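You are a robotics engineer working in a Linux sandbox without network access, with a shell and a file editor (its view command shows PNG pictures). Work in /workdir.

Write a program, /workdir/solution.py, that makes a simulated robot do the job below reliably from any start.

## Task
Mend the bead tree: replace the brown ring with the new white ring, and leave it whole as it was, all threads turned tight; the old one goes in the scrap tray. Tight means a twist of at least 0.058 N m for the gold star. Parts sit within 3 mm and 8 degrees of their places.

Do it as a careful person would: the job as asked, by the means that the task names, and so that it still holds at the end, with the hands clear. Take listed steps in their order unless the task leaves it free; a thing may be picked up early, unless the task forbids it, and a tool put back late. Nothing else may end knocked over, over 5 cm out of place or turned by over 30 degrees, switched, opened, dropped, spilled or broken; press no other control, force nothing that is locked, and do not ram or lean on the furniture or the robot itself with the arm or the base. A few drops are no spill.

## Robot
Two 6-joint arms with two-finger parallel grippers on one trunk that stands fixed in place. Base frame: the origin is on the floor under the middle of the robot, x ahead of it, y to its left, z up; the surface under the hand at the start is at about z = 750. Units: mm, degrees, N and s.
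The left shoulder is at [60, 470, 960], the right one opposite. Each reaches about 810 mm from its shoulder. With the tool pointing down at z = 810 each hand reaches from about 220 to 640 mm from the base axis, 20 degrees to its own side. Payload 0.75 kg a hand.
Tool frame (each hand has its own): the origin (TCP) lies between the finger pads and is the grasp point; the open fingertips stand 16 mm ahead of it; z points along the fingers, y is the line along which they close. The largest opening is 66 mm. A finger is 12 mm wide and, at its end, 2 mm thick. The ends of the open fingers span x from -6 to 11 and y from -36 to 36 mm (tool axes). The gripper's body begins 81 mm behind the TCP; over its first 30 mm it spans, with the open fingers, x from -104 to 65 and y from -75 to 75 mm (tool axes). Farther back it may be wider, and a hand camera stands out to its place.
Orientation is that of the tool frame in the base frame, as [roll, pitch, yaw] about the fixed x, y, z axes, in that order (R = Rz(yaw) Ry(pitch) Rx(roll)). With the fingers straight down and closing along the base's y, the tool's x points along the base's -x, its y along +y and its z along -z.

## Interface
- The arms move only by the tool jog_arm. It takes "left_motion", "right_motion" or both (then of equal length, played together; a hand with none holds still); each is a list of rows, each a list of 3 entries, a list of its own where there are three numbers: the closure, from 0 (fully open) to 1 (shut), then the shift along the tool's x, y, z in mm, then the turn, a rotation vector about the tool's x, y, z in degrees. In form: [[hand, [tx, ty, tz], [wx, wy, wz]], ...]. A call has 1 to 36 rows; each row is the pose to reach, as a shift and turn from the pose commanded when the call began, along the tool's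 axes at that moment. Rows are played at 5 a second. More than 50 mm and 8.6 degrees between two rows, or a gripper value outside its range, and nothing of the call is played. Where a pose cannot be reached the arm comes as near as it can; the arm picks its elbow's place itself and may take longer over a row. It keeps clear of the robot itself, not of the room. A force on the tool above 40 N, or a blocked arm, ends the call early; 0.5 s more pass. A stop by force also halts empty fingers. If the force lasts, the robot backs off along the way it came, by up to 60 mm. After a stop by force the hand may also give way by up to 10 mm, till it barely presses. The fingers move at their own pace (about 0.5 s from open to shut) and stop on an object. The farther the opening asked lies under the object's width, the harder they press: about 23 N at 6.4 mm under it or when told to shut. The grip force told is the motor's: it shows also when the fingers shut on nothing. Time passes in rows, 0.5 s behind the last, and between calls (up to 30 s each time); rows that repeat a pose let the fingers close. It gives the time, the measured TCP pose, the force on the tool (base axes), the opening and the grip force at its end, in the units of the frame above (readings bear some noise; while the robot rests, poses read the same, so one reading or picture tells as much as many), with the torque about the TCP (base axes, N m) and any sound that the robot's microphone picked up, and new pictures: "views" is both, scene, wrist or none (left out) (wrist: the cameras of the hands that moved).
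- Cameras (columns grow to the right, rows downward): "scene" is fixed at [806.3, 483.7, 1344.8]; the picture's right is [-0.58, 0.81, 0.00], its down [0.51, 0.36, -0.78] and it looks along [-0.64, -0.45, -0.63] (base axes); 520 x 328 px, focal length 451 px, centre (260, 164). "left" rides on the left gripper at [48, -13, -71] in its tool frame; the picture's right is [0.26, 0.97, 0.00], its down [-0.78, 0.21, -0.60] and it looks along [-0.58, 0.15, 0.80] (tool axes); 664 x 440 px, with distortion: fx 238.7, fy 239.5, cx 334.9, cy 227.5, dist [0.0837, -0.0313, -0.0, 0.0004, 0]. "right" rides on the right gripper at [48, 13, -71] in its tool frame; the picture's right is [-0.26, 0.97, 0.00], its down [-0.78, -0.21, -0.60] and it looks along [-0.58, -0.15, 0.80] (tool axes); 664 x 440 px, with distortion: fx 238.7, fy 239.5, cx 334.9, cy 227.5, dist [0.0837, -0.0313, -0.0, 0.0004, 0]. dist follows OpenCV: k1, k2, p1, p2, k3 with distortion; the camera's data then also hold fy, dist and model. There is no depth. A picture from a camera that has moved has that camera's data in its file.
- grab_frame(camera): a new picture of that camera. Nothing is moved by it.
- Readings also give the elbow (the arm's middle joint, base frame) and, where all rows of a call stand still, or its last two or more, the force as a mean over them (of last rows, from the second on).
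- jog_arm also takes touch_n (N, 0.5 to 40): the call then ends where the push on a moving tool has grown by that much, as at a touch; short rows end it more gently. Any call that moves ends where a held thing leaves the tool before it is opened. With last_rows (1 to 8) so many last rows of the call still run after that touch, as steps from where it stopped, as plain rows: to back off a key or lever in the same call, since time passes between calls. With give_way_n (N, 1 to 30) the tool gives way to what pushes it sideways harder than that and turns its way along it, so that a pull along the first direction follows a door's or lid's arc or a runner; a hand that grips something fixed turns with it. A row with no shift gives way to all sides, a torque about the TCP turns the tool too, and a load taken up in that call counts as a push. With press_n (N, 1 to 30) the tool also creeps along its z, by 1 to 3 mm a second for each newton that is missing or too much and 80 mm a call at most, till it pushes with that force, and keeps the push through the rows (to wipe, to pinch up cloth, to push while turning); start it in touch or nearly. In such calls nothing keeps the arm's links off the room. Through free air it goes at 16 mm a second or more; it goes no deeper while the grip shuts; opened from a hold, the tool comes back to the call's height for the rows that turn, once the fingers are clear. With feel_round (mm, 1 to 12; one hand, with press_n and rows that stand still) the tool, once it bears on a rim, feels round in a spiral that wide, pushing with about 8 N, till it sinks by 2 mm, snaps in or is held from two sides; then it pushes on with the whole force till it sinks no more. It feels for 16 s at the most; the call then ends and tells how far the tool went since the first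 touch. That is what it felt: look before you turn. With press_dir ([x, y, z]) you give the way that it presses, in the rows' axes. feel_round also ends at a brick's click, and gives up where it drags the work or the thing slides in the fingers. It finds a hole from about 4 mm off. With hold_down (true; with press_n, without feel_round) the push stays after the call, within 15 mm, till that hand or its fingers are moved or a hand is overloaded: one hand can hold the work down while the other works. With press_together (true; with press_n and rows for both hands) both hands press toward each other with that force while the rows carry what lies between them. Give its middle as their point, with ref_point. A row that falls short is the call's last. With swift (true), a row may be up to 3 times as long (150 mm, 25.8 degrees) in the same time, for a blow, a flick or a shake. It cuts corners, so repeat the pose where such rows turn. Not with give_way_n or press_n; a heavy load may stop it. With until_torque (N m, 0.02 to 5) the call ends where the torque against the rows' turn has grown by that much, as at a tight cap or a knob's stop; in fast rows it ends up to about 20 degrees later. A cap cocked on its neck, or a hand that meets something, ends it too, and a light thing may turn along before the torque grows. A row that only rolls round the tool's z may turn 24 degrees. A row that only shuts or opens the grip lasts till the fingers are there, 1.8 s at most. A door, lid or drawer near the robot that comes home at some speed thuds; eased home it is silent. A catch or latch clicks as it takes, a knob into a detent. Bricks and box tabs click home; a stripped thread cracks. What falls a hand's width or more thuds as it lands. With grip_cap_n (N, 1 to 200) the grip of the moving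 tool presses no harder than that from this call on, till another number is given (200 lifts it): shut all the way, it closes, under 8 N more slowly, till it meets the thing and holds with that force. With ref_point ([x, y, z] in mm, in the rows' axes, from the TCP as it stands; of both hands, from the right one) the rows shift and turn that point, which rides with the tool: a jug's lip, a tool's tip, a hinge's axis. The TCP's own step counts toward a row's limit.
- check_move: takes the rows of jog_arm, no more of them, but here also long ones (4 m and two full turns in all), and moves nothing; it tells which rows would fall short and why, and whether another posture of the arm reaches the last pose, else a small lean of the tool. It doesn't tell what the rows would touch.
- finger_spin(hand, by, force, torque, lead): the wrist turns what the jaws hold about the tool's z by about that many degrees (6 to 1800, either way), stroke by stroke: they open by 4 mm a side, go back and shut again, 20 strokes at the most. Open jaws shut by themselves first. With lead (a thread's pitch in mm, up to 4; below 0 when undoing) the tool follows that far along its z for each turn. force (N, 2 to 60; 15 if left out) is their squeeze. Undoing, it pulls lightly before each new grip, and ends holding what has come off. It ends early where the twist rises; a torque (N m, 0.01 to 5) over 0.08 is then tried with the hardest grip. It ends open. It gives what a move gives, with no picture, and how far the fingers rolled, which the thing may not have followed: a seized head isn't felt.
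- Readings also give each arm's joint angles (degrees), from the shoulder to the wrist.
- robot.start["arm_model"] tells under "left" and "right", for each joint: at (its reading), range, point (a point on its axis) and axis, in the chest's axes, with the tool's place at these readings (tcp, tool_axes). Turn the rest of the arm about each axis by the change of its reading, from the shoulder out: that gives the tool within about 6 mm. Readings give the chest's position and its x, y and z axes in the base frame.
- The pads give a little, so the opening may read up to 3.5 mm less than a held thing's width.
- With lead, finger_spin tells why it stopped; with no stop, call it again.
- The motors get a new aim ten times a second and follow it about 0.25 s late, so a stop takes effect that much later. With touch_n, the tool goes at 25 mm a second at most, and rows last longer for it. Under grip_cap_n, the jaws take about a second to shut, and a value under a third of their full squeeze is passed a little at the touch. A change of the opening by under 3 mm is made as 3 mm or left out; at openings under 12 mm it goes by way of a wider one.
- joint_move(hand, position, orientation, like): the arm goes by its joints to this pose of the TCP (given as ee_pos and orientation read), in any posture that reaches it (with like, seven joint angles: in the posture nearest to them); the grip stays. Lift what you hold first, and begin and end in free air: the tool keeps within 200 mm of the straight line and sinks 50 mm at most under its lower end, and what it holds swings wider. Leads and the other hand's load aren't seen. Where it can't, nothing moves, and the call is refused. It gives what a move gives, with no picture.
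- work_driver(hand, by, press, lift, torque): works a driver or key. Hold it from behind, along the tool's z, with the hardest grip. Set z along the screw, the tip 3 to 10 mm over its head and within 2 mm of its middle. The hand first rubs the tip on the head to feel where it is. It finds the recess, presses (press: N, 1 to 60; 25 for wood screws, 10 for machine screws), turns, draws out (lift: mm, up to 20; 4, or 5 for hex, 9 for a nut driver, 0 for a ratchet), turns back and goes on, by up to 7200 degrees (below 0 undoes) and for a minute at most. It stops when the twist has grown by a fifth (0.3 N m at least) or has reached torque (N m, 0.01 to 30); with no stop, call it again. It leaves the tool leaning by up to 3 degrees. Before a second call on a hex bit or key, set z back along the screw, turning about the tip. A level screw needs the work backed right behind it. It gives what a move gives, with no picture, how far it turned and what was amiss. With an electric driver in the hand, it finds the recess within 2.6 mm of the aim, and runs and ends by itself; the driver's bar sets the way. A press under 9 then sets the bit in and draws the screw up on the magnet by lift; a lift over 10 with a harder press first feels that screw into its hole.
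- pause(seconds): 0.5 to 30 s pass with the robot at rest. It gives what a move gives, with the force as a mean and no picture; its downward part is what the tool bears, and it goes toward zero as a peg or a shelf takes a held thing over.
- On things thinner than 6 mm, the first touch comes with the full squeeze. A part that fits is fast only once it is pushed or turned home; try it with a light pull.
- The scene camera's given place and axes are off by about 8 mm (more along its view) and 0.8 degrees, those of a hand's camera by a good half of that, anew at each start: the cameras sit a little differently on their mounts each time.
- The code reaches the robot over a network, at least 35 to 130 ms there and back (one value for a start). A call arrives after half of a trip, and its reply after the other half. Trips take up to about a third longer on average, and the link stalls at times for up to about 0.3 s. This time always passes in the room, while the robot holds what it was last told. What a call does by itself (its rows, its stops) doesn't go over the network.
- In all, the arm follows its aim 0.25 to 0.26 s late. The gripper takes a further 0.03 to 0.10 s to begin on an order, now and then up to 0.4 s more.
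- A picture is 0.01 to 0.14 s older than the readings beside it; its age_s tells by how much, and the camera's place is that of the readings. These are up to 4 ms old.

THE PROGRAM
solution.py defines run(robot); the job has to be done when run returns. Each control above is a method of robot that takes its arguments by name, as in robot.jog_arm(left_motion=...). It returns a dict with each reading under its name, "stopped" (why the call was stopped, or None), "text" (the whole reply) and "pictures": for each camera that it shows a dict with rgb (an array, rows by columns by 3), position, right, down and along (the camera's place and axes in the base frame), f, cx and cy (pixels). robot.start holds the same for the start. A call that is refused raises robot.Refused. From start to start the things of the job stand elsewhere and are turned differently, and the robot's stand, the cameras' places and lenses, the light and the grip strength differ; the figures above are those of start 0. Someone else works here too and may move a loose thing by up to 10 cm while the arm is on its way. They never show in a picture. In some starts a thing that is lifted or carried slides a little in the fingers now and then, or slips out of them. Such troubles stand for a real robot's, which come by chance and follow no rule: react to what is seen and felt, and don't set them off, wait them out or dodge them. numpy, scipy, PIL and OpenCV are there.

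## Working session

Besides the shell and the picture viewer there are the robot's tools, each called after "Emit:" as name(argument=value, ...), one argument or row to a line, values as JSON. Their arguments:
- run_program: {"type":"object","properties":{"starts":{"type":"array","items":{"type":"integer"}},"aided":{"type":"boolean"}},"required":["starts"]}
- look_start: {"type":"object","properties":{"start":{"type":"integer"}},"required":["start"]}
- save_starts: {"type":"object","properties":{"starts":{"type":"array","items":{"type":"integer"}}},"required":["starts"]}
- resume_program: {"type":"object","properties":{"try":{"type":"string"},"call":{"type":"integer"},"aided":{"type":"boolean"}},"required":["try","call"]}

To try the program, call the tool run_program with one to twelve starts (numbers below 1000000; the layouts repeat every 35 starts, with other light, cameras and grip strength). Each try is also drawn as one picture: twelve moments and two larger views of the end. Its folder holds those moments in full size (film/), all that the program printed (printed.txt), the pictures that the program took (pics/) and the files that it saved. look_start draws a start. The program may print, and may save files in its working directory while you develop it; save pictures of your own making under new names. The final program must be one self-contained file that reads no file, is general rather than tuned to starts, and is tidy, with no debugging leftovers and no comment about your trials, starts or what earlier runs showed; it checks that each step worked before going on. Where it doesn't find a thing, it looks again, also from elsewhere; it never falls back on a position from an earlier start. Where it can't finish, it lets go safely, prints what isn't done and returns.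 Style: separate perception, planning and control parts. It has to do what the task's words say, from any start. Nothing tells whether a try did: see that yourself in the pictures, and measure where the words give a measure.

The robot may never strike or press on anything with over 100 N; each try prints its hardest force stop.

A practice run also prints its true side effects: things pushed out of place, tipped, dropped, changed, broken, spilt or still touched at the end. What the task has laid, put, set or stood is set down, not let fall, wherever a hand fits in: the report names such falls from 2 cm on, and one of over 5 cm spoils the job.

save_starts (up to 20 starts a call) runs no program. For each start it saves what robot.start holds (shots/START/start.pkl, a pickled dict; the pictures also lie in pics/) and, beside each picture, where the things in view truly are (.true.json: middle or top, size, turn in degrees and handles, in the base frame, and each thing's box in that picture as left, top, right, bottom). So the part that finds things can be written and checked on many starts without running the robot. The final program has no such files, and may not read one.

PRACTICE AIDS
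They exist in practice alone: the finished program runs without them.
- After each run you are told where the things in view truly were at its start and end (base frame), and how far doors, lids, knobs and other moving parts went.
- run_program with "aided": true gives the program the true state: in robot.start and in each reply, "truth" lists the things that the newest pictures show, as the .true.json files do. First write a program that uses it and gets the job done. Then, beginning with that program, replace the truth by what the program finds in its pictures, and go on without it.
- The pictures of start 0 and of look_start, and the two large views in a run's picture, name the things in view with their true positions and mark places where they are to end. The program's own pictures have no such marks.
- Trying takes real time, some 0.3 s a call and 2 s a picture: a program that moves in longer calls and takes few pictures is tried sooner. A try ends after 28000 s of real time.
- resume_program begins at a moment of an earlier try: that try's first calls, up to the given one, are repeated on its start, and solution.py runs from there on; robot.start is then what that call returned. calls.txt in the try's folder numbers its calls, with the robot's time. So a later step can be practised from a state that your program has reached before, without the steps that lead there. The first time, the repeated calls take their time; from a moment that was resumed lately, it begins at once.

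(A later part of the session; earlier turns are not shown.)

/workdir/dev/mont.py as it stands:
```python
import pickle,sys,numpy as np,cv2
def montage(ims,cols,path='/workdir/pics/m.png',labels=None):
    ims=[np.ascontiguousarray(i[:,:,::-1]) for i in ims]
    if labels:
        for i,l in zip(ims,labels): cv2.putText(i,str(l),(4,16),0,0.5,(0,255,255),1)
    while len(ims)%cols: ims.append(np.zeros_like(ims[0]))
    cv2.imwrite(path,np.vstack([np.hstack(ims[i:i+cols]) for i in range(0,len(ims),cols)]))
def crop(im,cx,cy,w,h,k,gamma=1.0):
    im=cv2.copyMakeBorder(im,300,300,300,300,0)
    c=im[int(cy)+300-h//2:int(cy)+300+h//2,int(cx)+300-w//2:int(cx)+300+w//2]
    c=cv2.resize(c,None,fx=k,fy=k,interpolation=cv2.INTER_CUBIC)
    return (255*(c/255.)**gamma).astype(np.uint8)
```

View /workdir/pics/m.png

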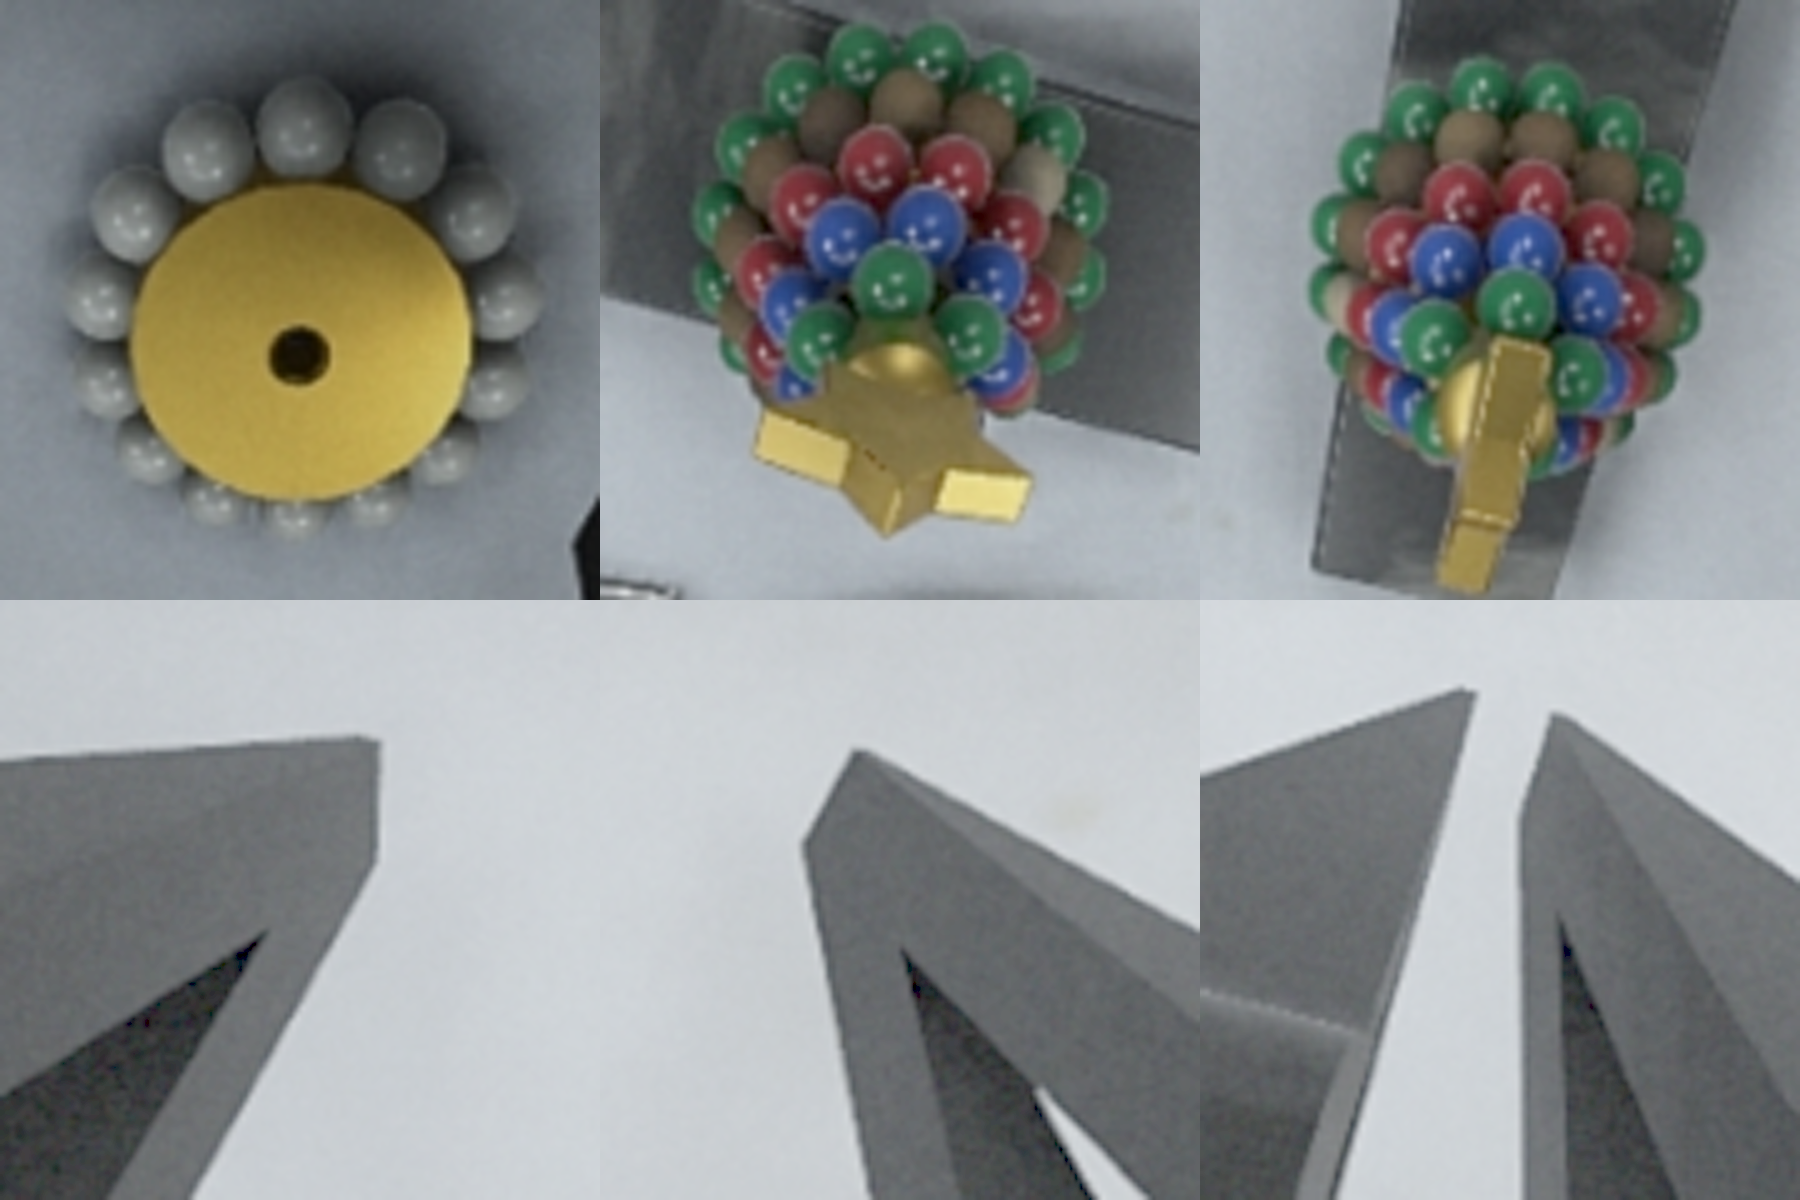

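```bash
cd /workdir; cat > dev/geo.py <<'E'
import numpy as np, cv2, pickle
from scipy.spatial.transform import Rotation as Rot
np.set_printoptions(precision=2, suppress=True, linewidth=160)
def KD(p):
    return np.array([[p['f'],0,p['cx']],[0,p.get('fy',p['f']),p['cy']],[0,0,1.]]), np.array(p.get('dist',np.zeros(5)),float)
def proj(p,X):
    K,D=KD(p); X=np.asarray(X,float); sh=X.shape[:-1]; X=X.reshape(-1,3)
    return cv2.projectPoints(X,np.zeros(3),np.zeros(3),K,D)[0].reshape(*sh,2)
def rays(p,uv):
    K,D=KD(p); u=cv2.undistortPointsIter(np.asarray(uv,float).reshape(-1,1,2),K,D,None,None,(3,50,1e-9)).reshape(-1,2)
    return np.c_[u,np.ones(len(u))]
def campose(p):
    R=np.array([p['right'],p['down'],p['along']]).T
    u,s,vt=np.linalg.svd(R); return u@vt,np.array(p['position'],float)
def toolpose(st,side):
    return Rot.from_euler('xyz',st[side+'_orientation'],degrees=True).as_matrix(),np.array(st[side+'_ee_pos'],float)
E
python3 -c "
import sys; sys.path.insert(0,'dev')
from geo import *
L=pickle.load(open('runs/004_start1/log.pkl','rb'))
for l in L[:3]+L[-4:]:
    Rc,pc=campose(l['pic']); Rt,pt=toolpose(l['state'],'left')
    print(Rt.T@(pc-pt),(Rt.T@Rc).T.ravel().round(4).tolist())
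for s in range(8):
    d=pickle.load(open(f'shots/{s}/start.pkl','rb'))
    for side in ('left','right'):
        p=d['pictures'][side];Rc,pc=campose(p); Rt,pt=toolpose(d,side)
        print(s,side,Rt.T@(pc-pt),(Rt.T@Rc).T.ravel().round(3).tolist(),p['f'],p['fy'],p['cx'],p['cy'],p['dist'].tolist())
for s in (0,1,2):
    d=pickle.load(open(f'shots/{s}/start.pkl','rb'))
    for side in ('left','right'):
        m=d['arm_model'][side]; P=np.array(m['point']+[m['tcp']]); print(np.linalg.norm(np.diff(P,axis=0),axis=1), m['at'], d['chest position'])
"
python3 -c "
import sys; sys.path.insert(0,'dev')
from mont import *
ims=[]
for s in range(12):
    d=pickle.load(open(f'shots/{s}/start.pkl','rb'))
    ims.append(d['pictures']['left']['rgb'])
montage([cv2.resize(i,None,fx=.6,fy=.6,interpolation=cv2.INTER_AREA) for i in ims],4,labels=range(12))
"
```

```text
[ 47.68 -13.9  -70.78] [0.255, 0.9669, -0.0015, -0.7764, 0.2039, -0.5963, -0.5763, 0.1533, 0.8027]
[ 47.37 -13.75 -70.9 ] [0.256, 0.9667, -0.0016, -0.777, 0.2048, -0.5953, -0.5752, 0.1536, 0.8035]
[ 47.4  -13.67 -70.9 ] [0.2544, 0.9671, -0.0017, -0.7774, 0.2034, -0.5952, -0.5753, 0.1528, 0.8036]
[ 48.52 -14.16 -70.62] [0.2551, 0.9669, -0.0028, -0.7767, 0.2033, -0.5962, -0.5759, 0.1543, 0.8028]
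[ 49.22 -13.36 -70.86] [0.2553, 0.9669, -0.0017, -0.7754, 0.2037, -0.5977, -0.5775, 0.1539, 0.8017]
[ 46.87 -12.93 -70.81] [0.2539, 0.9672, 0.0003, -0.7773, 0.2043, -0.595, -0.5756, 0.1508, 0.8037]
[ 46.76 -12.14 -71.02] [0.2547, 0.967, 0.0013, -0.7759, 0.2052, -0.5965, -0.5771, 0.1509, 0.8026]
0 left [ 46.99 -12.62 -70.83] [0.257, 0.966, 0.001, -0.775, 0.207, -0.597, -0.577, 0.153, 0.802] 238.7 239.5 334.9 227.5 [0.0837, -0.0313, -0.0, 0.0004, 0.0]
0 right [ 47.8   13.26 -71.51] [-0.255, 0.967, 0.002, -0.776, -0.204, -0.597, -0.577, -0.154, 0.802] 238.7 239.5 334.9 227.5 [0.0837, -0.0313, -0.0, 0.0004, 0.0]
1 left [ 47.59 -14.02 -70.74] [0.255, 0.967, -0.001, -0.777, 0.204, -0.596, -0.576, 0.153, 0.803] 238.7 239.5 334.9 227.5 [0.0837, -0.0313, -0.0, 0.0004, 0.0]
1 right [ 47.32  12.77 -71.41] [-0.257, 0.967, -0.001, -0.777, -0.207, -0.595, -0.576, -0.152, 0.804] 238.7 239.5 334.9 227.5 [0.0837, -0.0313, -0.0, 0.0004, 0.0]
2 left [ 47.09 -13.4  -70.98] [0.256, 0.967, 0.0, -0.776, 0.205, -0.596, -0.577, 0.152, 0.803] 238.7 239.5 334.9 227.5 [0.0837, -0.0313, -0.0, 0.0004, 0.0]
2 right [ 47.8   12.99 -71.15] [-0.256, 0.967, -0.0, -0.775, -0.205, -0.597, -0.578, -0.152, 0.802] 238.7 239.5 334.9 227.5 [0.0837, -0.0313, -0.0, 0.0004, 0.0]
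3 left [ 47.32 -13.26 -70.9 ] [0.256, 0.967, 0.003, -0.777, 0.207, -0.595, -0.575, 0.15, 0.804] 238.7 239.5 334.9 227.5 [0.0837, -0.0313, -0.0, 0.0004, 0.0]
3 right [ 48.06  13.28 -70.78] [-0.257, 0.967, 0.004, -0.777, -0.204, -0.596, -0.575, -0.156, 0.803] 238.7 239.5 334.9 227.5 [0.0837, -0.0313, -0.0, 0.0004, 0.0]
4 left [ 48.65 -11.57 -70.58] [0.257, 0.966, 0.0, -0.775, 0.207, -0.598, -0.578, 0.154, 0.802] 238.7 239.5 334.9 227.5 [0.0837, -0.0313, -0.0, 0.0004, 0.0]
4 right [ 49.05  12.35 -71.16] [-0.254, 0.967, 0.001, -0.776, -0.203, -0.597, -0.577, -0.152, 0.802] 238.7 239.5 334.9 227.5 [0.0837, -0.0313, -0.0, 0.0004, 0.0]
5 left [ 48.28 -11.66 -71.11] [0.256, 0.967, -0.003, -0.776, 0.204, -0.597, -0.577, 0.155, 0.802] 238.7 239.5 334.9 227.5 [0.0837, -0.0313, -0.0, 0.0004, 0.0]
5 right [ 48.67  12.85 -71.09] [-0.257, 0.966, -0.002, -0.775, -0.207, -0.597, -0.577, -0.152, 0.803] 238.7 239.5 334.9 227.5 [0.0837, -0.0313, -0.0, 0.0004, 0.0]
6 left [ 47.52 -12.08 -70.97] [0.255, 0.967, 0.001, -0.776, 0.205, -0.597, -0.577, 0.152, 0.802] 238.7 239.5 334.9 227.5 [0.0837, -0.0313, -0.0, 0.0004, 0.0]
6 right [ 48.1   13.11 -71.16] [-0.256, 0.967, 0.002, -0.776, -0.205, -0.597, -0.576, -0.154, 0.802] 238.7 239.5 334.9 227.5 [0.0837, -0.0313, -0.0, 0.0004, 0.0]
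7 left [ 48.84 -13.13 -70.86] [0.256, 0.967, -0.0, -0.777, 0.205, -0.596, -0.576, 0.153, 0.803] 238.7 239.5 334.9 227.5 [0.0837, -0.0313, -0.0, 0.0004, 0.0]
7 right [ 48.12  12.68 -70.9 ] [-0.256, 0.967, -0.0, -0.777, -0.206, -0.595, -0.575, -0.153, 0.803] 238.7 239.5 334.9 227.5 [0.0837, -0.0313, -0.0, 0.0004, 0.0]
[ 48.     0.   305.85 200.03  99.96 104.72  95.02] [34.05, -0.9, 0.01, 94.75, -0.08, 87.33, 33.89] [0.1, -0.1, 960.0]
[ 48.1    0.   305.81 199.99 100.03 104.73  95.03] [56.02, 36.02, 0.01, 47.27, 0.07, 98.14, 55.61] [0.1, -0.1, 960.0]
[ 48.1    0.   305.89 199.98  99.99 104.72  95.02] [35.47, 5.14, 0.01, 83.19, -0.03, 92.87, 35.32] [0.0, 0.1, 959.9]
[ 48.     0.   305.81 200.01 100.05 104.73  95.03] [61.26, 23.38, 0.01, 52.05, 0.1, 105.95, 60.99] [0.0, 0.1, 959.9]
[ 48.     0.   305.84 199.96  99.98 104.73  95.02] [59.75, 10.4, 0.01, 73.66, 0.05, 97.22, 59.49] [-0.0, -0.1, 959.9]
[ 48.1    0.   305.86 200.03  99.94 104.72  95.02] [42.25, 14.04, 0.0, 80.66, 0.02, 86.5, 42.06] [-0.0, -0.1, 959.9]
```

View /workdir/pics/m.png

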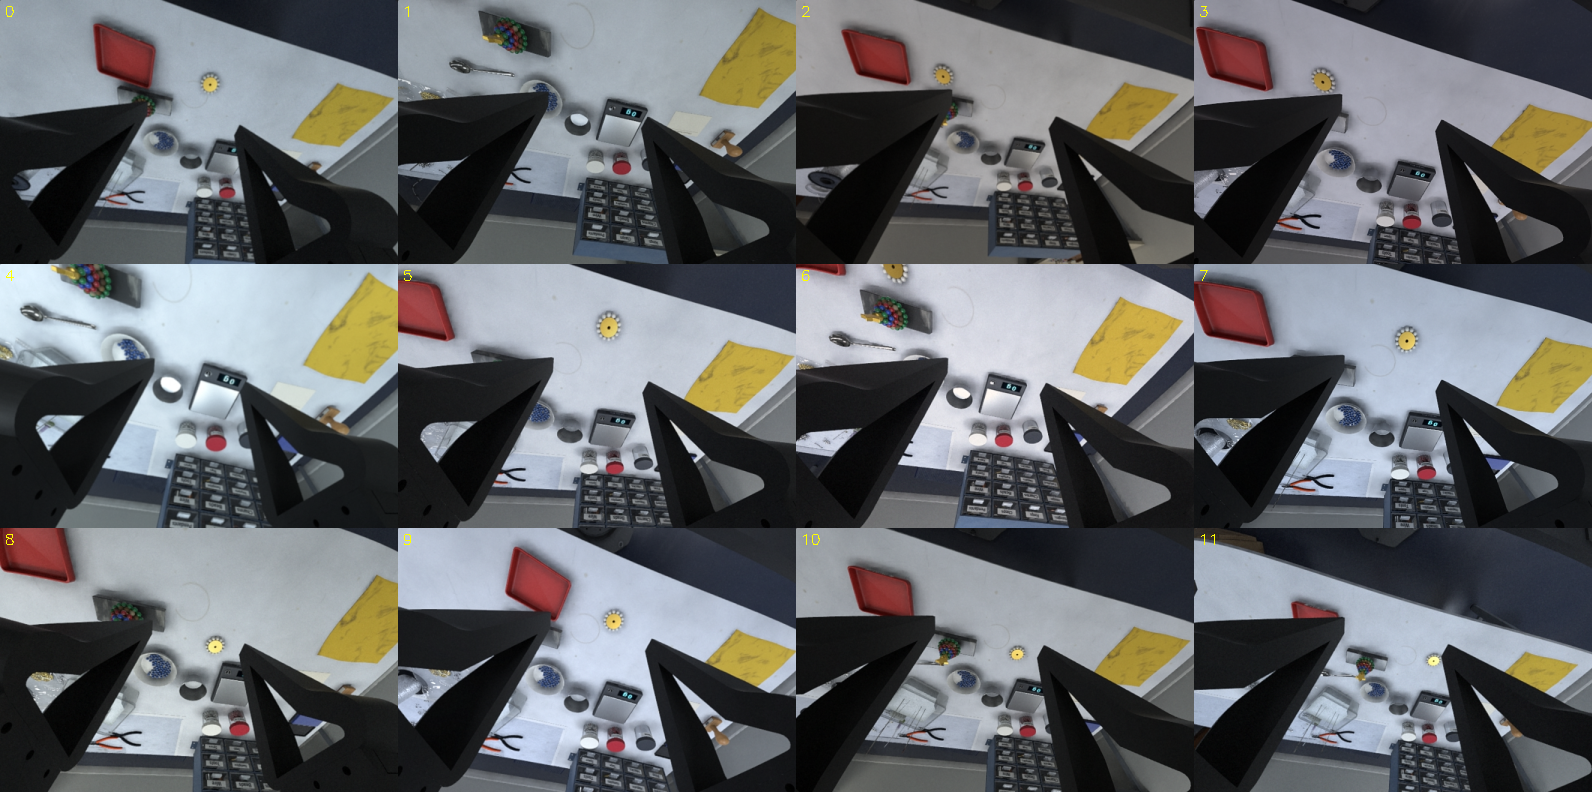

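```bash
cd /workdir; cat >> dev/geo.py <<'E'
def mount(side):
    s=1 if side=='left' else -1
    R=np.array([[.2555*s,.9668,0],[-.7763,.2052*s,-.5962],[-.5764,.1523*s,.8029]]).T
    u,_,vt=np.linalg.svd(R); return u@vt,np.array([48.,-13*s,-71.])
def sample(F,uv):
    uv=np.asarray(uv,np.float32)
    return cv2.remap(F,uv[...,0],uv[...,1],cv2.INTER_LINEAR,borderMode=cv2.BORDER_REPLICATE)
def edge(F,pts,nrm,rng):
    "falling edge of F along nrm"
    s=np.arange(-rng-1,rng+1.01,.5)
    v=sample(F,pts[:,None]+s[None,:,None]*nrm[:,None])
    g=v[:,:-4]-v[:,4:]; s=s[2:-2]
    i=np.clip(g.argmax(1),1,len(s)-2); r=np.arange(len(pts))
    a,b,c=g[r,i-1],g[r,i],g[r,i+1]
    d=np.clip(.5*(a-c)/np.minimum(a-2*b+c,-1e-6),-1,1)
    return s[i]+.5*d,b
E
python3 -c "
import sys; sys.path.insert(0,'dev')
from geo import *
L=pickle.load(open('runs/004_start1/log.pkl','rb'))
p=L[1]['pic']; Rm,tm=mount('left')
for a,b in (((250.6,153),(416.6,194.6)),((250,177),(405.6,213.8))):
    r=rays(p,[a,b])@Rm.T
    l=np.linalg.lstsq(np.c_[-r[0],r[1]],[0,65.9,0],rcond=None)[0]
    print(tm+r[0]*l[0],tm+r[1]*l[1])
"

```

```text
[ 10.43 -34.67  15.58] [10.36 31.23 15.55]
[  0.52 -34.64  16.24] [ 0.38 31.25 16.16]
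```

```bash
cd /workdir; cat > dev/fit_fingers.py <<'E'
import sys; sys.path.insert(0,'/workdir/dev')
from geo import *
from mont import *
from scipy.optimize import least_squares
# vertices of +y finger, inner face at y=0
V0=np.array([[10.4,0,16],[0.4,0,16],[10.4,1.5,16],[0.4,1.5,16],[12,0,-4],[-12,0,-4],[12,10,-4],[-12,10,-4]],float)
EDG=[(0,1),(0,2),(1,3),(2,3),(0,4),(1,5),(2,6),(3,7)]
def verts(V,w,s): return V*[1,s,1]+[0,s*w/2,0]
def tocam(X,side,c):
    Rm,tm=mount(side); Rm=Rot.from_rotvec(c[3:],degrees=True).as_matrix()@Rm
    return (X-tm-c[:3])@Rm
def contour(V,w,side,c,p):
    out=[]
    for s in (1,-1):
        X=tocam(verts(V,w,s),side,c); u=X[:,:2]/X[:,2:]
        h=cv2.convexHull(u.astype(np.float32)*1000,returnPoints=False).ravel(); cen=proj(p,X).mean(0)
        for i,j in zip(h,np.roll(h,-1)):
            if (min(i,j),max(i,j)) not in EDG: continue
            a,b=proj(p,X[[i,j]]); ln=np.linalg.norm(b-a)
            n=np.array([b[1]-a[1],a[0]-b[0]])/ln
            if n@(a-cen)<0:n=-n
            k=int(ln/2.5)
            if k<1: continue
            for t in (np.arange(k)+.5)/k:
                if min(t,1-t)*ln>1.5: out.append((s,i,j,t,n[0],n[1]))
    return np.array(out)
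def pts(V,w,side,c,p,C):
    i=C[:,1].astype(int);j=C[:,2].astype(int);t=C[:,3:4]
    X=V[i]*(1-t)+V[j]*t; X=X*np.c_[np.ones(len(C)),C[:,0],np.ones(len(C))]; X[:,1]+=C[:,0]*w/2
    return proj(p,tocam(X,side,c))
if __name__=='__main__':
    L=pickle.load(open('/workdir/runs/004_start1/log.pkl','rb'))
    obs=[(0,'left',l['state']['left_width'],l['pic']) for l in L[1:6]]
    cams=[np.r_[0,1.7,0,0,0,0]]
    V=V0.copy()
    def unpack(x):
        V=V0.copy(); V[0,0],V[1,0],V[2,0],V[2,1]=x[:4]; V[3]=[V[1,0],V[2,1],16]
        V[4,:2]=x[4:6];V[5,:2]=x[6:8];V[6,:2]=x[8:10];V[7]=[V[5,0],V[6,1],-4]; V[:4,1]+=x[10]; V[[1,3],2]+=x[11]
        return V,x[12:].reshape(-1,6)
    x=np.r_[10.4,.4,10.4,1.5,12,0,-12,0,12,10,0,0,np.ravel(cams)]
    for rng in (12,8,5,3,2,2):
        V,cams=unpack(x); M=[]
        for k,side,w,p in obs:
            C=contour(V,w,side,cams[k],p); u=pts(V,w,side,cams[k],p,C)
            F=-cv2.GaussianBlur(p['rgb'].astype(np.float32).mean(2),(0,0),.5)
            d,g=edge(F,u,C[:,4:],rng); ok=g>15
            M.append((C[ok],(u+d[:,None]*C[:,4:])[ok]))
        def res(x):
            V,cams=unpack(x)
            return np.concatenate([((pts(V,w,side,cams[k],p,C)-u)*C[:,4:]).sum(1) for (k,side,w,p),(C,u) in zip(obs,M)]+[(cams/[4,4,4,.3,.3,.3]*.3).ravel(),(x[:12]-np.r_[10.4,.4,10.4,1.5,12,0,-12,0,12,10,0,0])*.01])
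        r=least_squares(res,x,loss='soft_l1',f_scale=.3); x=r.x; print(rng,np.median(abs(r.fun)),len(r.fun))
    V,cams=unpack(x); print(V,cams)
    pickle.dump(V,open('/workdir/dev/fingerV.pkl','wb'))
    ims=[]
    for k,side,w,p in obs[::2]:
        im=crop(p['rgb'],335,215,330,130,4,.5); C=contour(V,w,side,cams[k],p)
        for u in pts(V,w,side,cams[k],p,C): cv2.circle(im,tuple(np.round((u-[170,150]+.5)*4).astype(int)),1,(255,0,0),-1)
        ims.append(im)
    montage(ims,1)
E
python3 dev/fit_fingers.py
```

```text
12 0.08407202500615861 401
8 0.07508556812035752 370
5 0.07776573412248061 285
3 0.08029259154906708 304
2 0.07506051243548245 356
2 0.07336716881100087 373
[[10.22  0.02 16.  ]
 [ 0.13  0.02 16.06]
 [10.03  1.84 16.  ]
 [ 0.13  1.84 16.06]
 [-2.92  0.38 -4.  ]
 [-7.06  1.88 -4.  ]
 [13.72 10.52 -4.  ]
 [-7.06 10.52 -4.  ]] [[ 0.13  2.04 -0.8   0.11 -0.    0.01]]
```

View /workdir/pics/m.png

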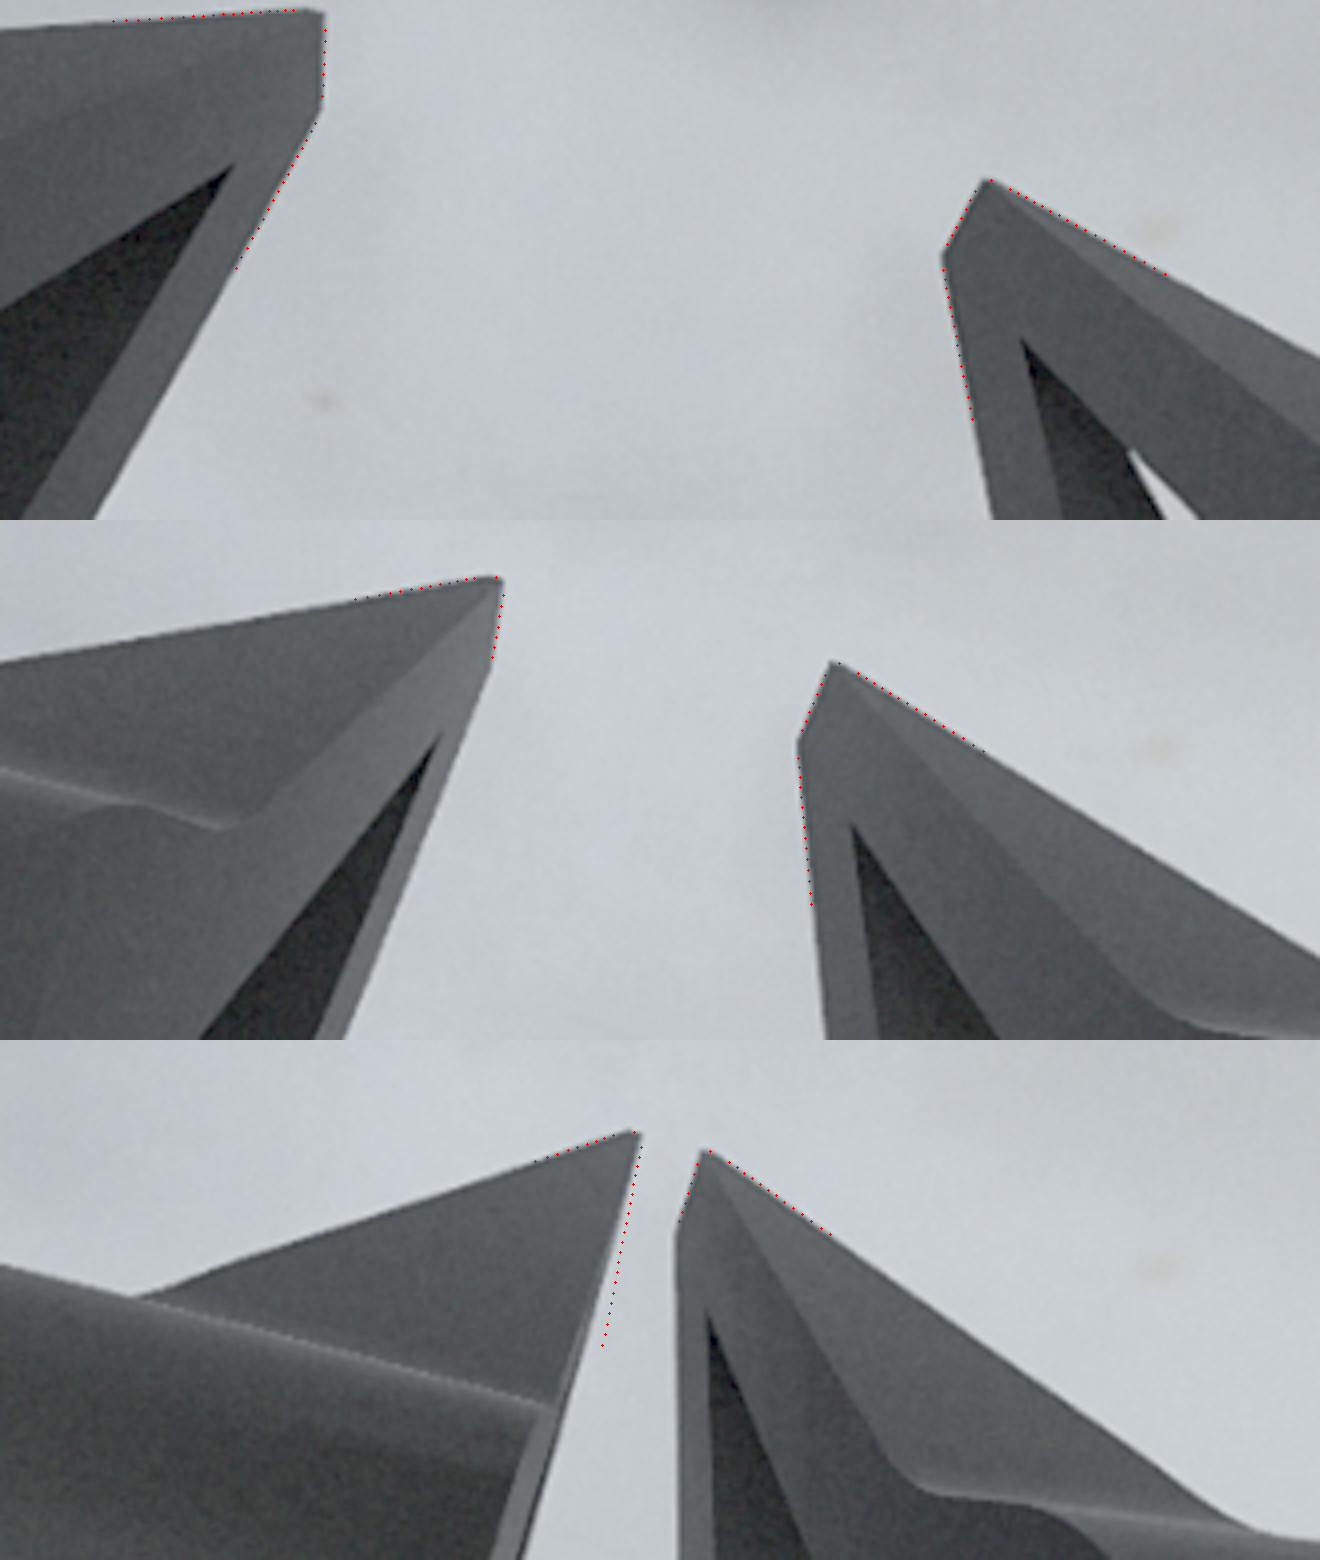

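```bash
cd /workdir; cat > dev/fit_fingers2.py <<'E'
from fit_fingers import *
V=np.array([[10.2,0,16],[0.15,0,16],[10.05,1.84,16],[.15,1.84,16],[13.7,1.88,-4],[-7.06,1.88,-4],[13.7,10.5,-4],[-7.06,10.5,-4]])
def calib(p,side,w):
    F=-cv2.GaussianBlur(p['rgb'].astype(np.float32).mean(2),(0,0),.5)
    G=np.clip(-cv2.GaussianBlur(F,(0,0),1.5),0,90)
    c=np.zeros(6); C=contour(V,w,side,c,p); best=None
    for d in np.stack(np.meshgrid(*[np.arange(-12,12.1,1.5)]*3),-1).reshape(-1,3):
        u=pts(V,w,side,np.r_[d,0,0,0],p,C)
        v=sample(G,np.stack([u+3*C[:,4:],u-3*C[:,4:]]))
        s=(v[0]-v[1]).mean()
        if best is None or s>best[0]: best=(s,d)
    c[:3]=best[1]
    for rng in (5,3,2):
        C=contour(V,w,side,c,p); u=pts(V,w,side,c,p,C); d,g=edge(F,u,C[:,4:],rng); ok=g>10; C=C[ok]; u=(u+d[:,None]*C[:,4:])[ok] if ok.all() else u[ok]+d[ok,None]*C[:,4:]
        r=least_squares(lambda c:np.r_[((pts(V,w,side,c,p,C)-u)*C[:,4:]).sum(1),c[3:]*.3],c,loss='soft_l1',f_scale=.3); c=r.x
    return c,np.median(abs(r.fun)),ok.mean()
A=[]
for s in range(35):
    d=pickle.load(open(f'/workdir/shots/{s}/start.pkl','rb'))
    for side in ('left','right'):
        c,e,ok=calib(d['pictures'][side],side,d[side+'_width']); A.append(np.r_[c,e,ok])
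        if s<10: print(s,side,A[-1])
A=np.array(A); print(A[::2].mean(0),A[1::2].mean(0),A.std(0),np.abs(A).max(0),A[:,-1].min(),sep='\n')
E
cd dev; time python3 fit_fingers2.py
```

```text
0 left [ 7.7   3.74 -4.48  0.14  0.74 -0.79  0.15  0.92]
0 right [ 6.11 -0.04 -6.29  0.03  1.17  0.21  0.06  1.  ]
1 left [ 0.09  2.17 -0.85  0.18  0.03  0.05  0.07  0.99]
1 right [  4.92  -2.57 -10.28   0.51   0.94   0.45   0.08   1.  ]
2 left [-4.99 -2.71  3.06 -0.1   0.84 -0.25  0.1   0.93]
2 right [ 4.3   3.73 -9.36  0.35  0.88  0.65  0.07  0.99]
3 left [ 0.73  1.99  0.04 -0.27  0.65 -0.49  0.09  0.99]
3 right [ 1.14  0.92 -1.82  0.04  0.31 -0.19  0.09  0.93]
4 left [ 2.61  0.37 -7.92 -0.15  0.96 -0.33  0.11  1.  ]
4 right [-4.82  2.85  3.81  1.31 -0.05 -0.09  0.25  0.83]
5 left [ 0.52 -0.49 -4.05 -0.01  0.78  0.07  0.05  1.  ]
5 right [-0.87 -1.34 -5.92  0.04  0.59 -0.27  0.08  0.97]
6 left [-0.41 -0.21 -1.02 -0.4   1.07 -0.47  0.08  1.  ]
6 right [ 5.18  3.82 -5.03  0.28  0.58 -0.27  0.09  1.  ]
7 left [-0.68  1.98 -3.52 -0.22  0.88 -0.07  0.07  0.96]
7 right [-5.72 -6.2   1.21  0.91  1.53 -0.32  0.09  0.95]
8 left [ 0.39  1.49 -8.34 -0.31  1.48 -0.3   0.09  0.83]
8 right [ 0.72  1.14  5.91  0.31  0.97 -0.06  0.08  0.98]
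9 left [-5.69  0.62 -1.84 -0.07  0.69 -0.21  0.1   0.93]
9 right [ 3.32 -4.73 -2.17  0.03  0.77  0.13  0.08  0.98]
[-0.53 -0.06 -1.46 -0.24  0.74 -0.22  0.11  0.96]
[ 0.92  0.34 -3.08  0.08  0.78  0.14  0.08  0.98]
[3.48 2.83 4.71 0.41 0.46 0.37 0.05 0.04]
[ 7.7   7.55 11.53  1.67  2.07  0.96  0.38  1.  ]
0.8260869565217391
real	0m33.265s
user	0m33.324s
sys	0m0.100s
```

```bash
cd /workdir; cat > dev/fit_tree.py <<'E'
import sys; sys.path.insert(0,'/workdir/dev')
from geo import *
from mont import *
from scipy.optimize import least_squares
L=pickle.load(open('/workdir/runs/004_start1/log.pkl','rb'))
# classes: 0 neutral, 1 green, 2 brown, 3 red, 4 blue, 5 gold
COL=np.array([[100,100,100],[25,100,55],[95,78,58],[150,35,45],[45,75,160],[170,140,50]],float)
CH=COL-COL.mean(1,keepdims=True)
N=[17,14,11,8,6]; CL=[1,2,3,4,1]
def beads(g):
    C=[];K=[]
    for i,n in enumerate(N):
        a=np.radians(g['ph'][i])+np.arange(n)*2*np.pi/n
        C.append(np.c_[g['R'][i]*np.cos(a),g['R'][i]*np.sin(a),np.full(n,9.*i)]); K+=[CL[i]]*n
    return np.vstack(C),np.array(K)
def chroma(p):
    im=p['rgb'].astype(np.float32); g=im.mean(2); m=(g>np.percentile(g,60)); wb=np.median(im[m],0); im=im/wb*wb.mean()
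    return im-im.mean(2,keepdims=True)
def cast(d,C,r):
    d=d/np.linalg.norm(d,axis=1,keepdims=True); b=d@C.T; q=r*r-(C*C).sum(1)+b*b
    t=np.where(q>0,b-np.sqrt(np.maximum(q,0)),np.inf); i=t.argmin(1); return np.where(np.isfinite(t.min(1)),i,-1),t.min(1)
def rim(C,r,a):
    n=np.linalg.norm(C,axis=1,keepdims=True); w=C/n; u=np.cross([0,1,0],w); u/=np.linalg.norm(u,axis=1,keepdims=True); v=np.cross(w,u)
    return C+r/np.sqrt(1-(r/n)**2)*(u*np.cos(a)[:,None]+v*np.sin(a)[:,None])
def match(p,ch,C,K,r,rng):
    i=np.repeat(np.arange(len(C)),24); a=np.tile(np.arange(24)*np.pi/12,len(C))
    ins,t0=cast(rim(C[i],r-.8,a),C,r); out,t1=cast(rim(C[i],r+.8,a),C,r)
    ko=np.where(out<0,0,K[out]); ok=(ins==i)&(ko!=K[i])&(t1>np.linalg.norm(C[i],axis=1)-1)
    dc=CH[K[i]]-CH[ko]; ok&=np.linalg.norm(dc,axis=1)>40
    i,a,dc=i[ok],a[ok],dc[ok]; u=proj(p,rim(C[i],r,a)); n=proj(p,rim(C[i],r+.1,a))-u; n/=np.linalg.norm(n,axis=1,keepdims=True)
    s=np.arange(-rng-1,rng+1.01,.5); v=(sample(ch,u[:,None]+s[None,:,None]*n[:,None])*dc[:,None]).sum(2)/(dc*dc).sum(1)[:,None]
    g=v[:,:-4]-v[:,4:]; s=s[2:-2]; k=np.clip(g.argmax(1),1,len(s)-2); q=np.arange(len(u)); A,B,Cc=g[q,k-1],g[q,k],g[q,k+1]
    d=s[k]+.5*np.clip(.5*(A-Cc)/np.minimum(A-2*B+Cc,-1e-6),-1,1); ok=B>.25
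    return i[ok],a[ok],(u+d[:,None]*n)[ok],n[ok]
def score(p,ch,C,K):
    vis,_=cast(C,C,4.5); ok=(vis==np.arange(len(C)))&(K!=2)
    v=sample(ch,proj(p,C[ok])[None])[0]; c=CH[K[ok]]
    return np.minimum((v*c).sum(1)/(c*c).sum(1),.8).sum()
if __name__=='__main__':
    g=dict(R=np.array([24,20,16,12,8.5]),ph=np.zeros(5))
    views=L[9:]; poses=[]; chs=[cv2.GaussianBlur(chroma(l['pic']),(0,0),.6) for l in views]
    T=np.array([390,70,788.])
    ims=[]
    for l,ch in zip(views,chs):
        p=l['pic']; Rc,pc=campose(p); R=Rc.T@Rot.from_euler('z',-90,degrees=True).as_matrix(); t=Rc.T@(T-pc)
        poses.append((R,t))
    pickle.dump(poses,open('/workdir/dev/p0.pkl','wb'))
    for k in (3,6):
        p=views[k]['pic'];R,t=poses[k]; C,K=beads(g); u=proj(p,C@R.T+t); cx,cy=u.mean(0).round()
        im=crop(p['rgb'],cx,cy,150,150,5,.7)
        for q,kk in zip(u,K): cv2.circle(im,tuple(np.round((q-[cx-75,cy-75]+.5)*5).astype(int)),3,tuple(COL[kk]*1.5),-1)
        ims.append(im)
    montage(ims,2)
E
python3 dev/fit_tree.py
```

```text
(no output)
```

View /workdir/pics/m.png

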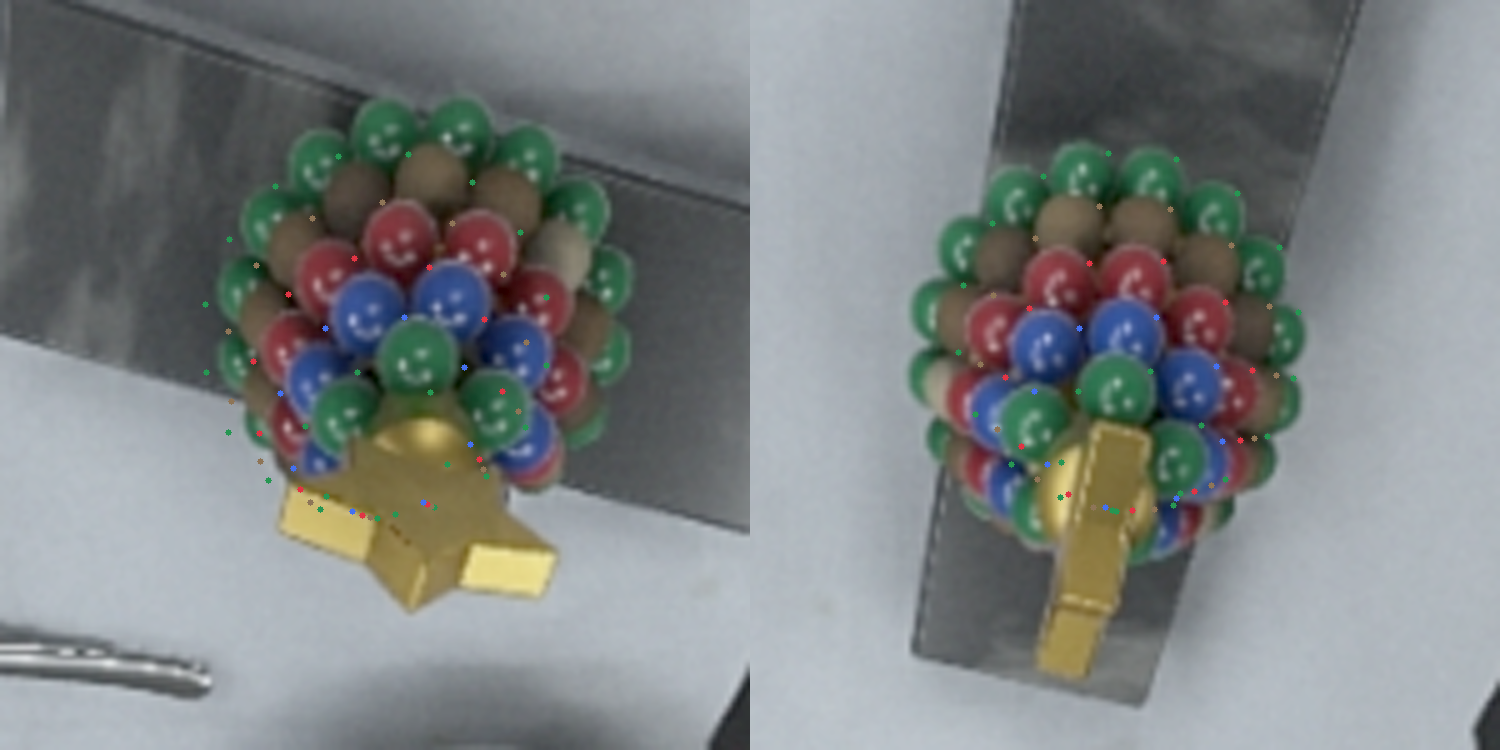

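```bash
cd /workdir; cat > dev/fit_tree2.py <<'E'
from fit_tree import *
import fit_tree as ft
views=L[9:]; chs=[cv2.GaussianBlur(chroma(l['pic']),(0,0),.6) for l in views]
poses=pickle.load(open('/workdir/dev/p0.pkl','rb'))
g=dict(R=np.array([24,20,16,12,8.5]),ph=np.zeros(5))
# coarse: dense rings
def dense(p,ch,R,t):
    pts=[];K=[]
    for i in range(5):
        a=np.arange(48)*np.pi/24; pts.append(np.c_[g['R'][i]*np.cos(a),g['R'][i]*np.sin(a),np.full(48,9.*i)]);K+=[CL[i]]*48
    C=np.vstack(pts)@R.T+t;K=np.array(K)
    c=proj(p,t[None]+R[:,2]*18)[0]; uv=np.stack(np.meshgrid(np.arange(-60,61,2),np.arange(-60,61,2)),-1).reshape(-1,2)+c
    i,_=cast(rays(p,uv),C,4.); cl=np.where(i<0,0,K[i]); col=CH[cl]/np.maximum(np.linalg.norm(CH[cl],axis=1,keepdims=True),1)*(cl!=2)[:,None]
    best=max(((sample(ch,(uv+[dx,dy])[None])[0]*col).sum(),dx,dy) for dx in range(-25,26) for dy in range(-25,26))
    return t+np.r_[best[1:],0]*(t[2]-15)/p['f']
poses=[(R,dense(l['pic'],ch,R,t)) for l,ch,(R,t) in zip(views,chs,poses)]
for i in (0,2,3,4):
    out=[]
    for n in range(ft.N[i]-2,ft.N[i]+3):
        for ph in np.arange(0,360/n,2):
            a=np.radians(ph)+np.arange(n)*2*np.pi/n; X=np.c_[g['R'][i]*np.cos(a),g['R'][i]*np.sin(a),np.full(n,9.*i)]; s=0
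            for l,ch,(R,t) in zip(views,chs,poses):
                Xo=X*[1,1,0]; C=(X+Xo/np.linalg.norm(Xo,axis=1,keepdims=True)*3.5)@R.T+t; cam=-R.T@t; near=(Xo@cam)>0
                v=sample(ch,proj(l['pic'],C)[None])[0]@CH[CL[i]]; s+=v[near].mean()
            out.append((round(s),n,ph))
    out.sort(reverse=True); print(i,[(a,b,float(c)) for a,b,c in out[:6]]); ft.N[i]=out[0][1]; g['ph'][i]=out[0][2]
pickle.dump((poses,g,ft.N),open('/workdir/dev/p1.pkl','wb'))
ims=[]
for k in (1,3,6,8):
    p=views[k]['pic'];R,t=poses[k]; C,K=beads(g); u=proj(p,C@R.T+t); cx,cy=u.mean(0).round()
    im=crop(p['rgb'],cx,cy,110,110,4,.7)
    for q,kk in zip(u,K): cv2.circle(im,tuple(np.round((q-[cx-55,cy-55]+.5)*4).astype(int)),2,tuple(COL[kk]*2.5),-1)
    ims.append(im)
montage(ims,4)
E
cd dev; python3 fit_tree2.py
```

```text
0 [(11887, 17, 0.0), (11698, 17, 20.0), (11218, 17, 2.0), (10370, 17, 18.0), (9578, 16, 4.0), (9360, 16, 2.0)]
2 [(35527, 11, 0.0), (35506, 11, 2.0), (35204, 11, 32.0), (33884, 11, 4.0), (33262, 11, 30.0), (30978, 11, 6.0)]
3 [(24375, 8, 2.0), (24355, 8, 4.0), (23400, 8, 6.0), (23355, 8, 0.0), (22345, 8, 44.0), (20869, 8, 8.0)]
4 [(9211, 5, 2.0), (9205, 5, 4.0), (9090, 5, 0.0), (8931, 5, 6.0), (8802, 5, 70.0), (8467, 5, 8.0)]
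```

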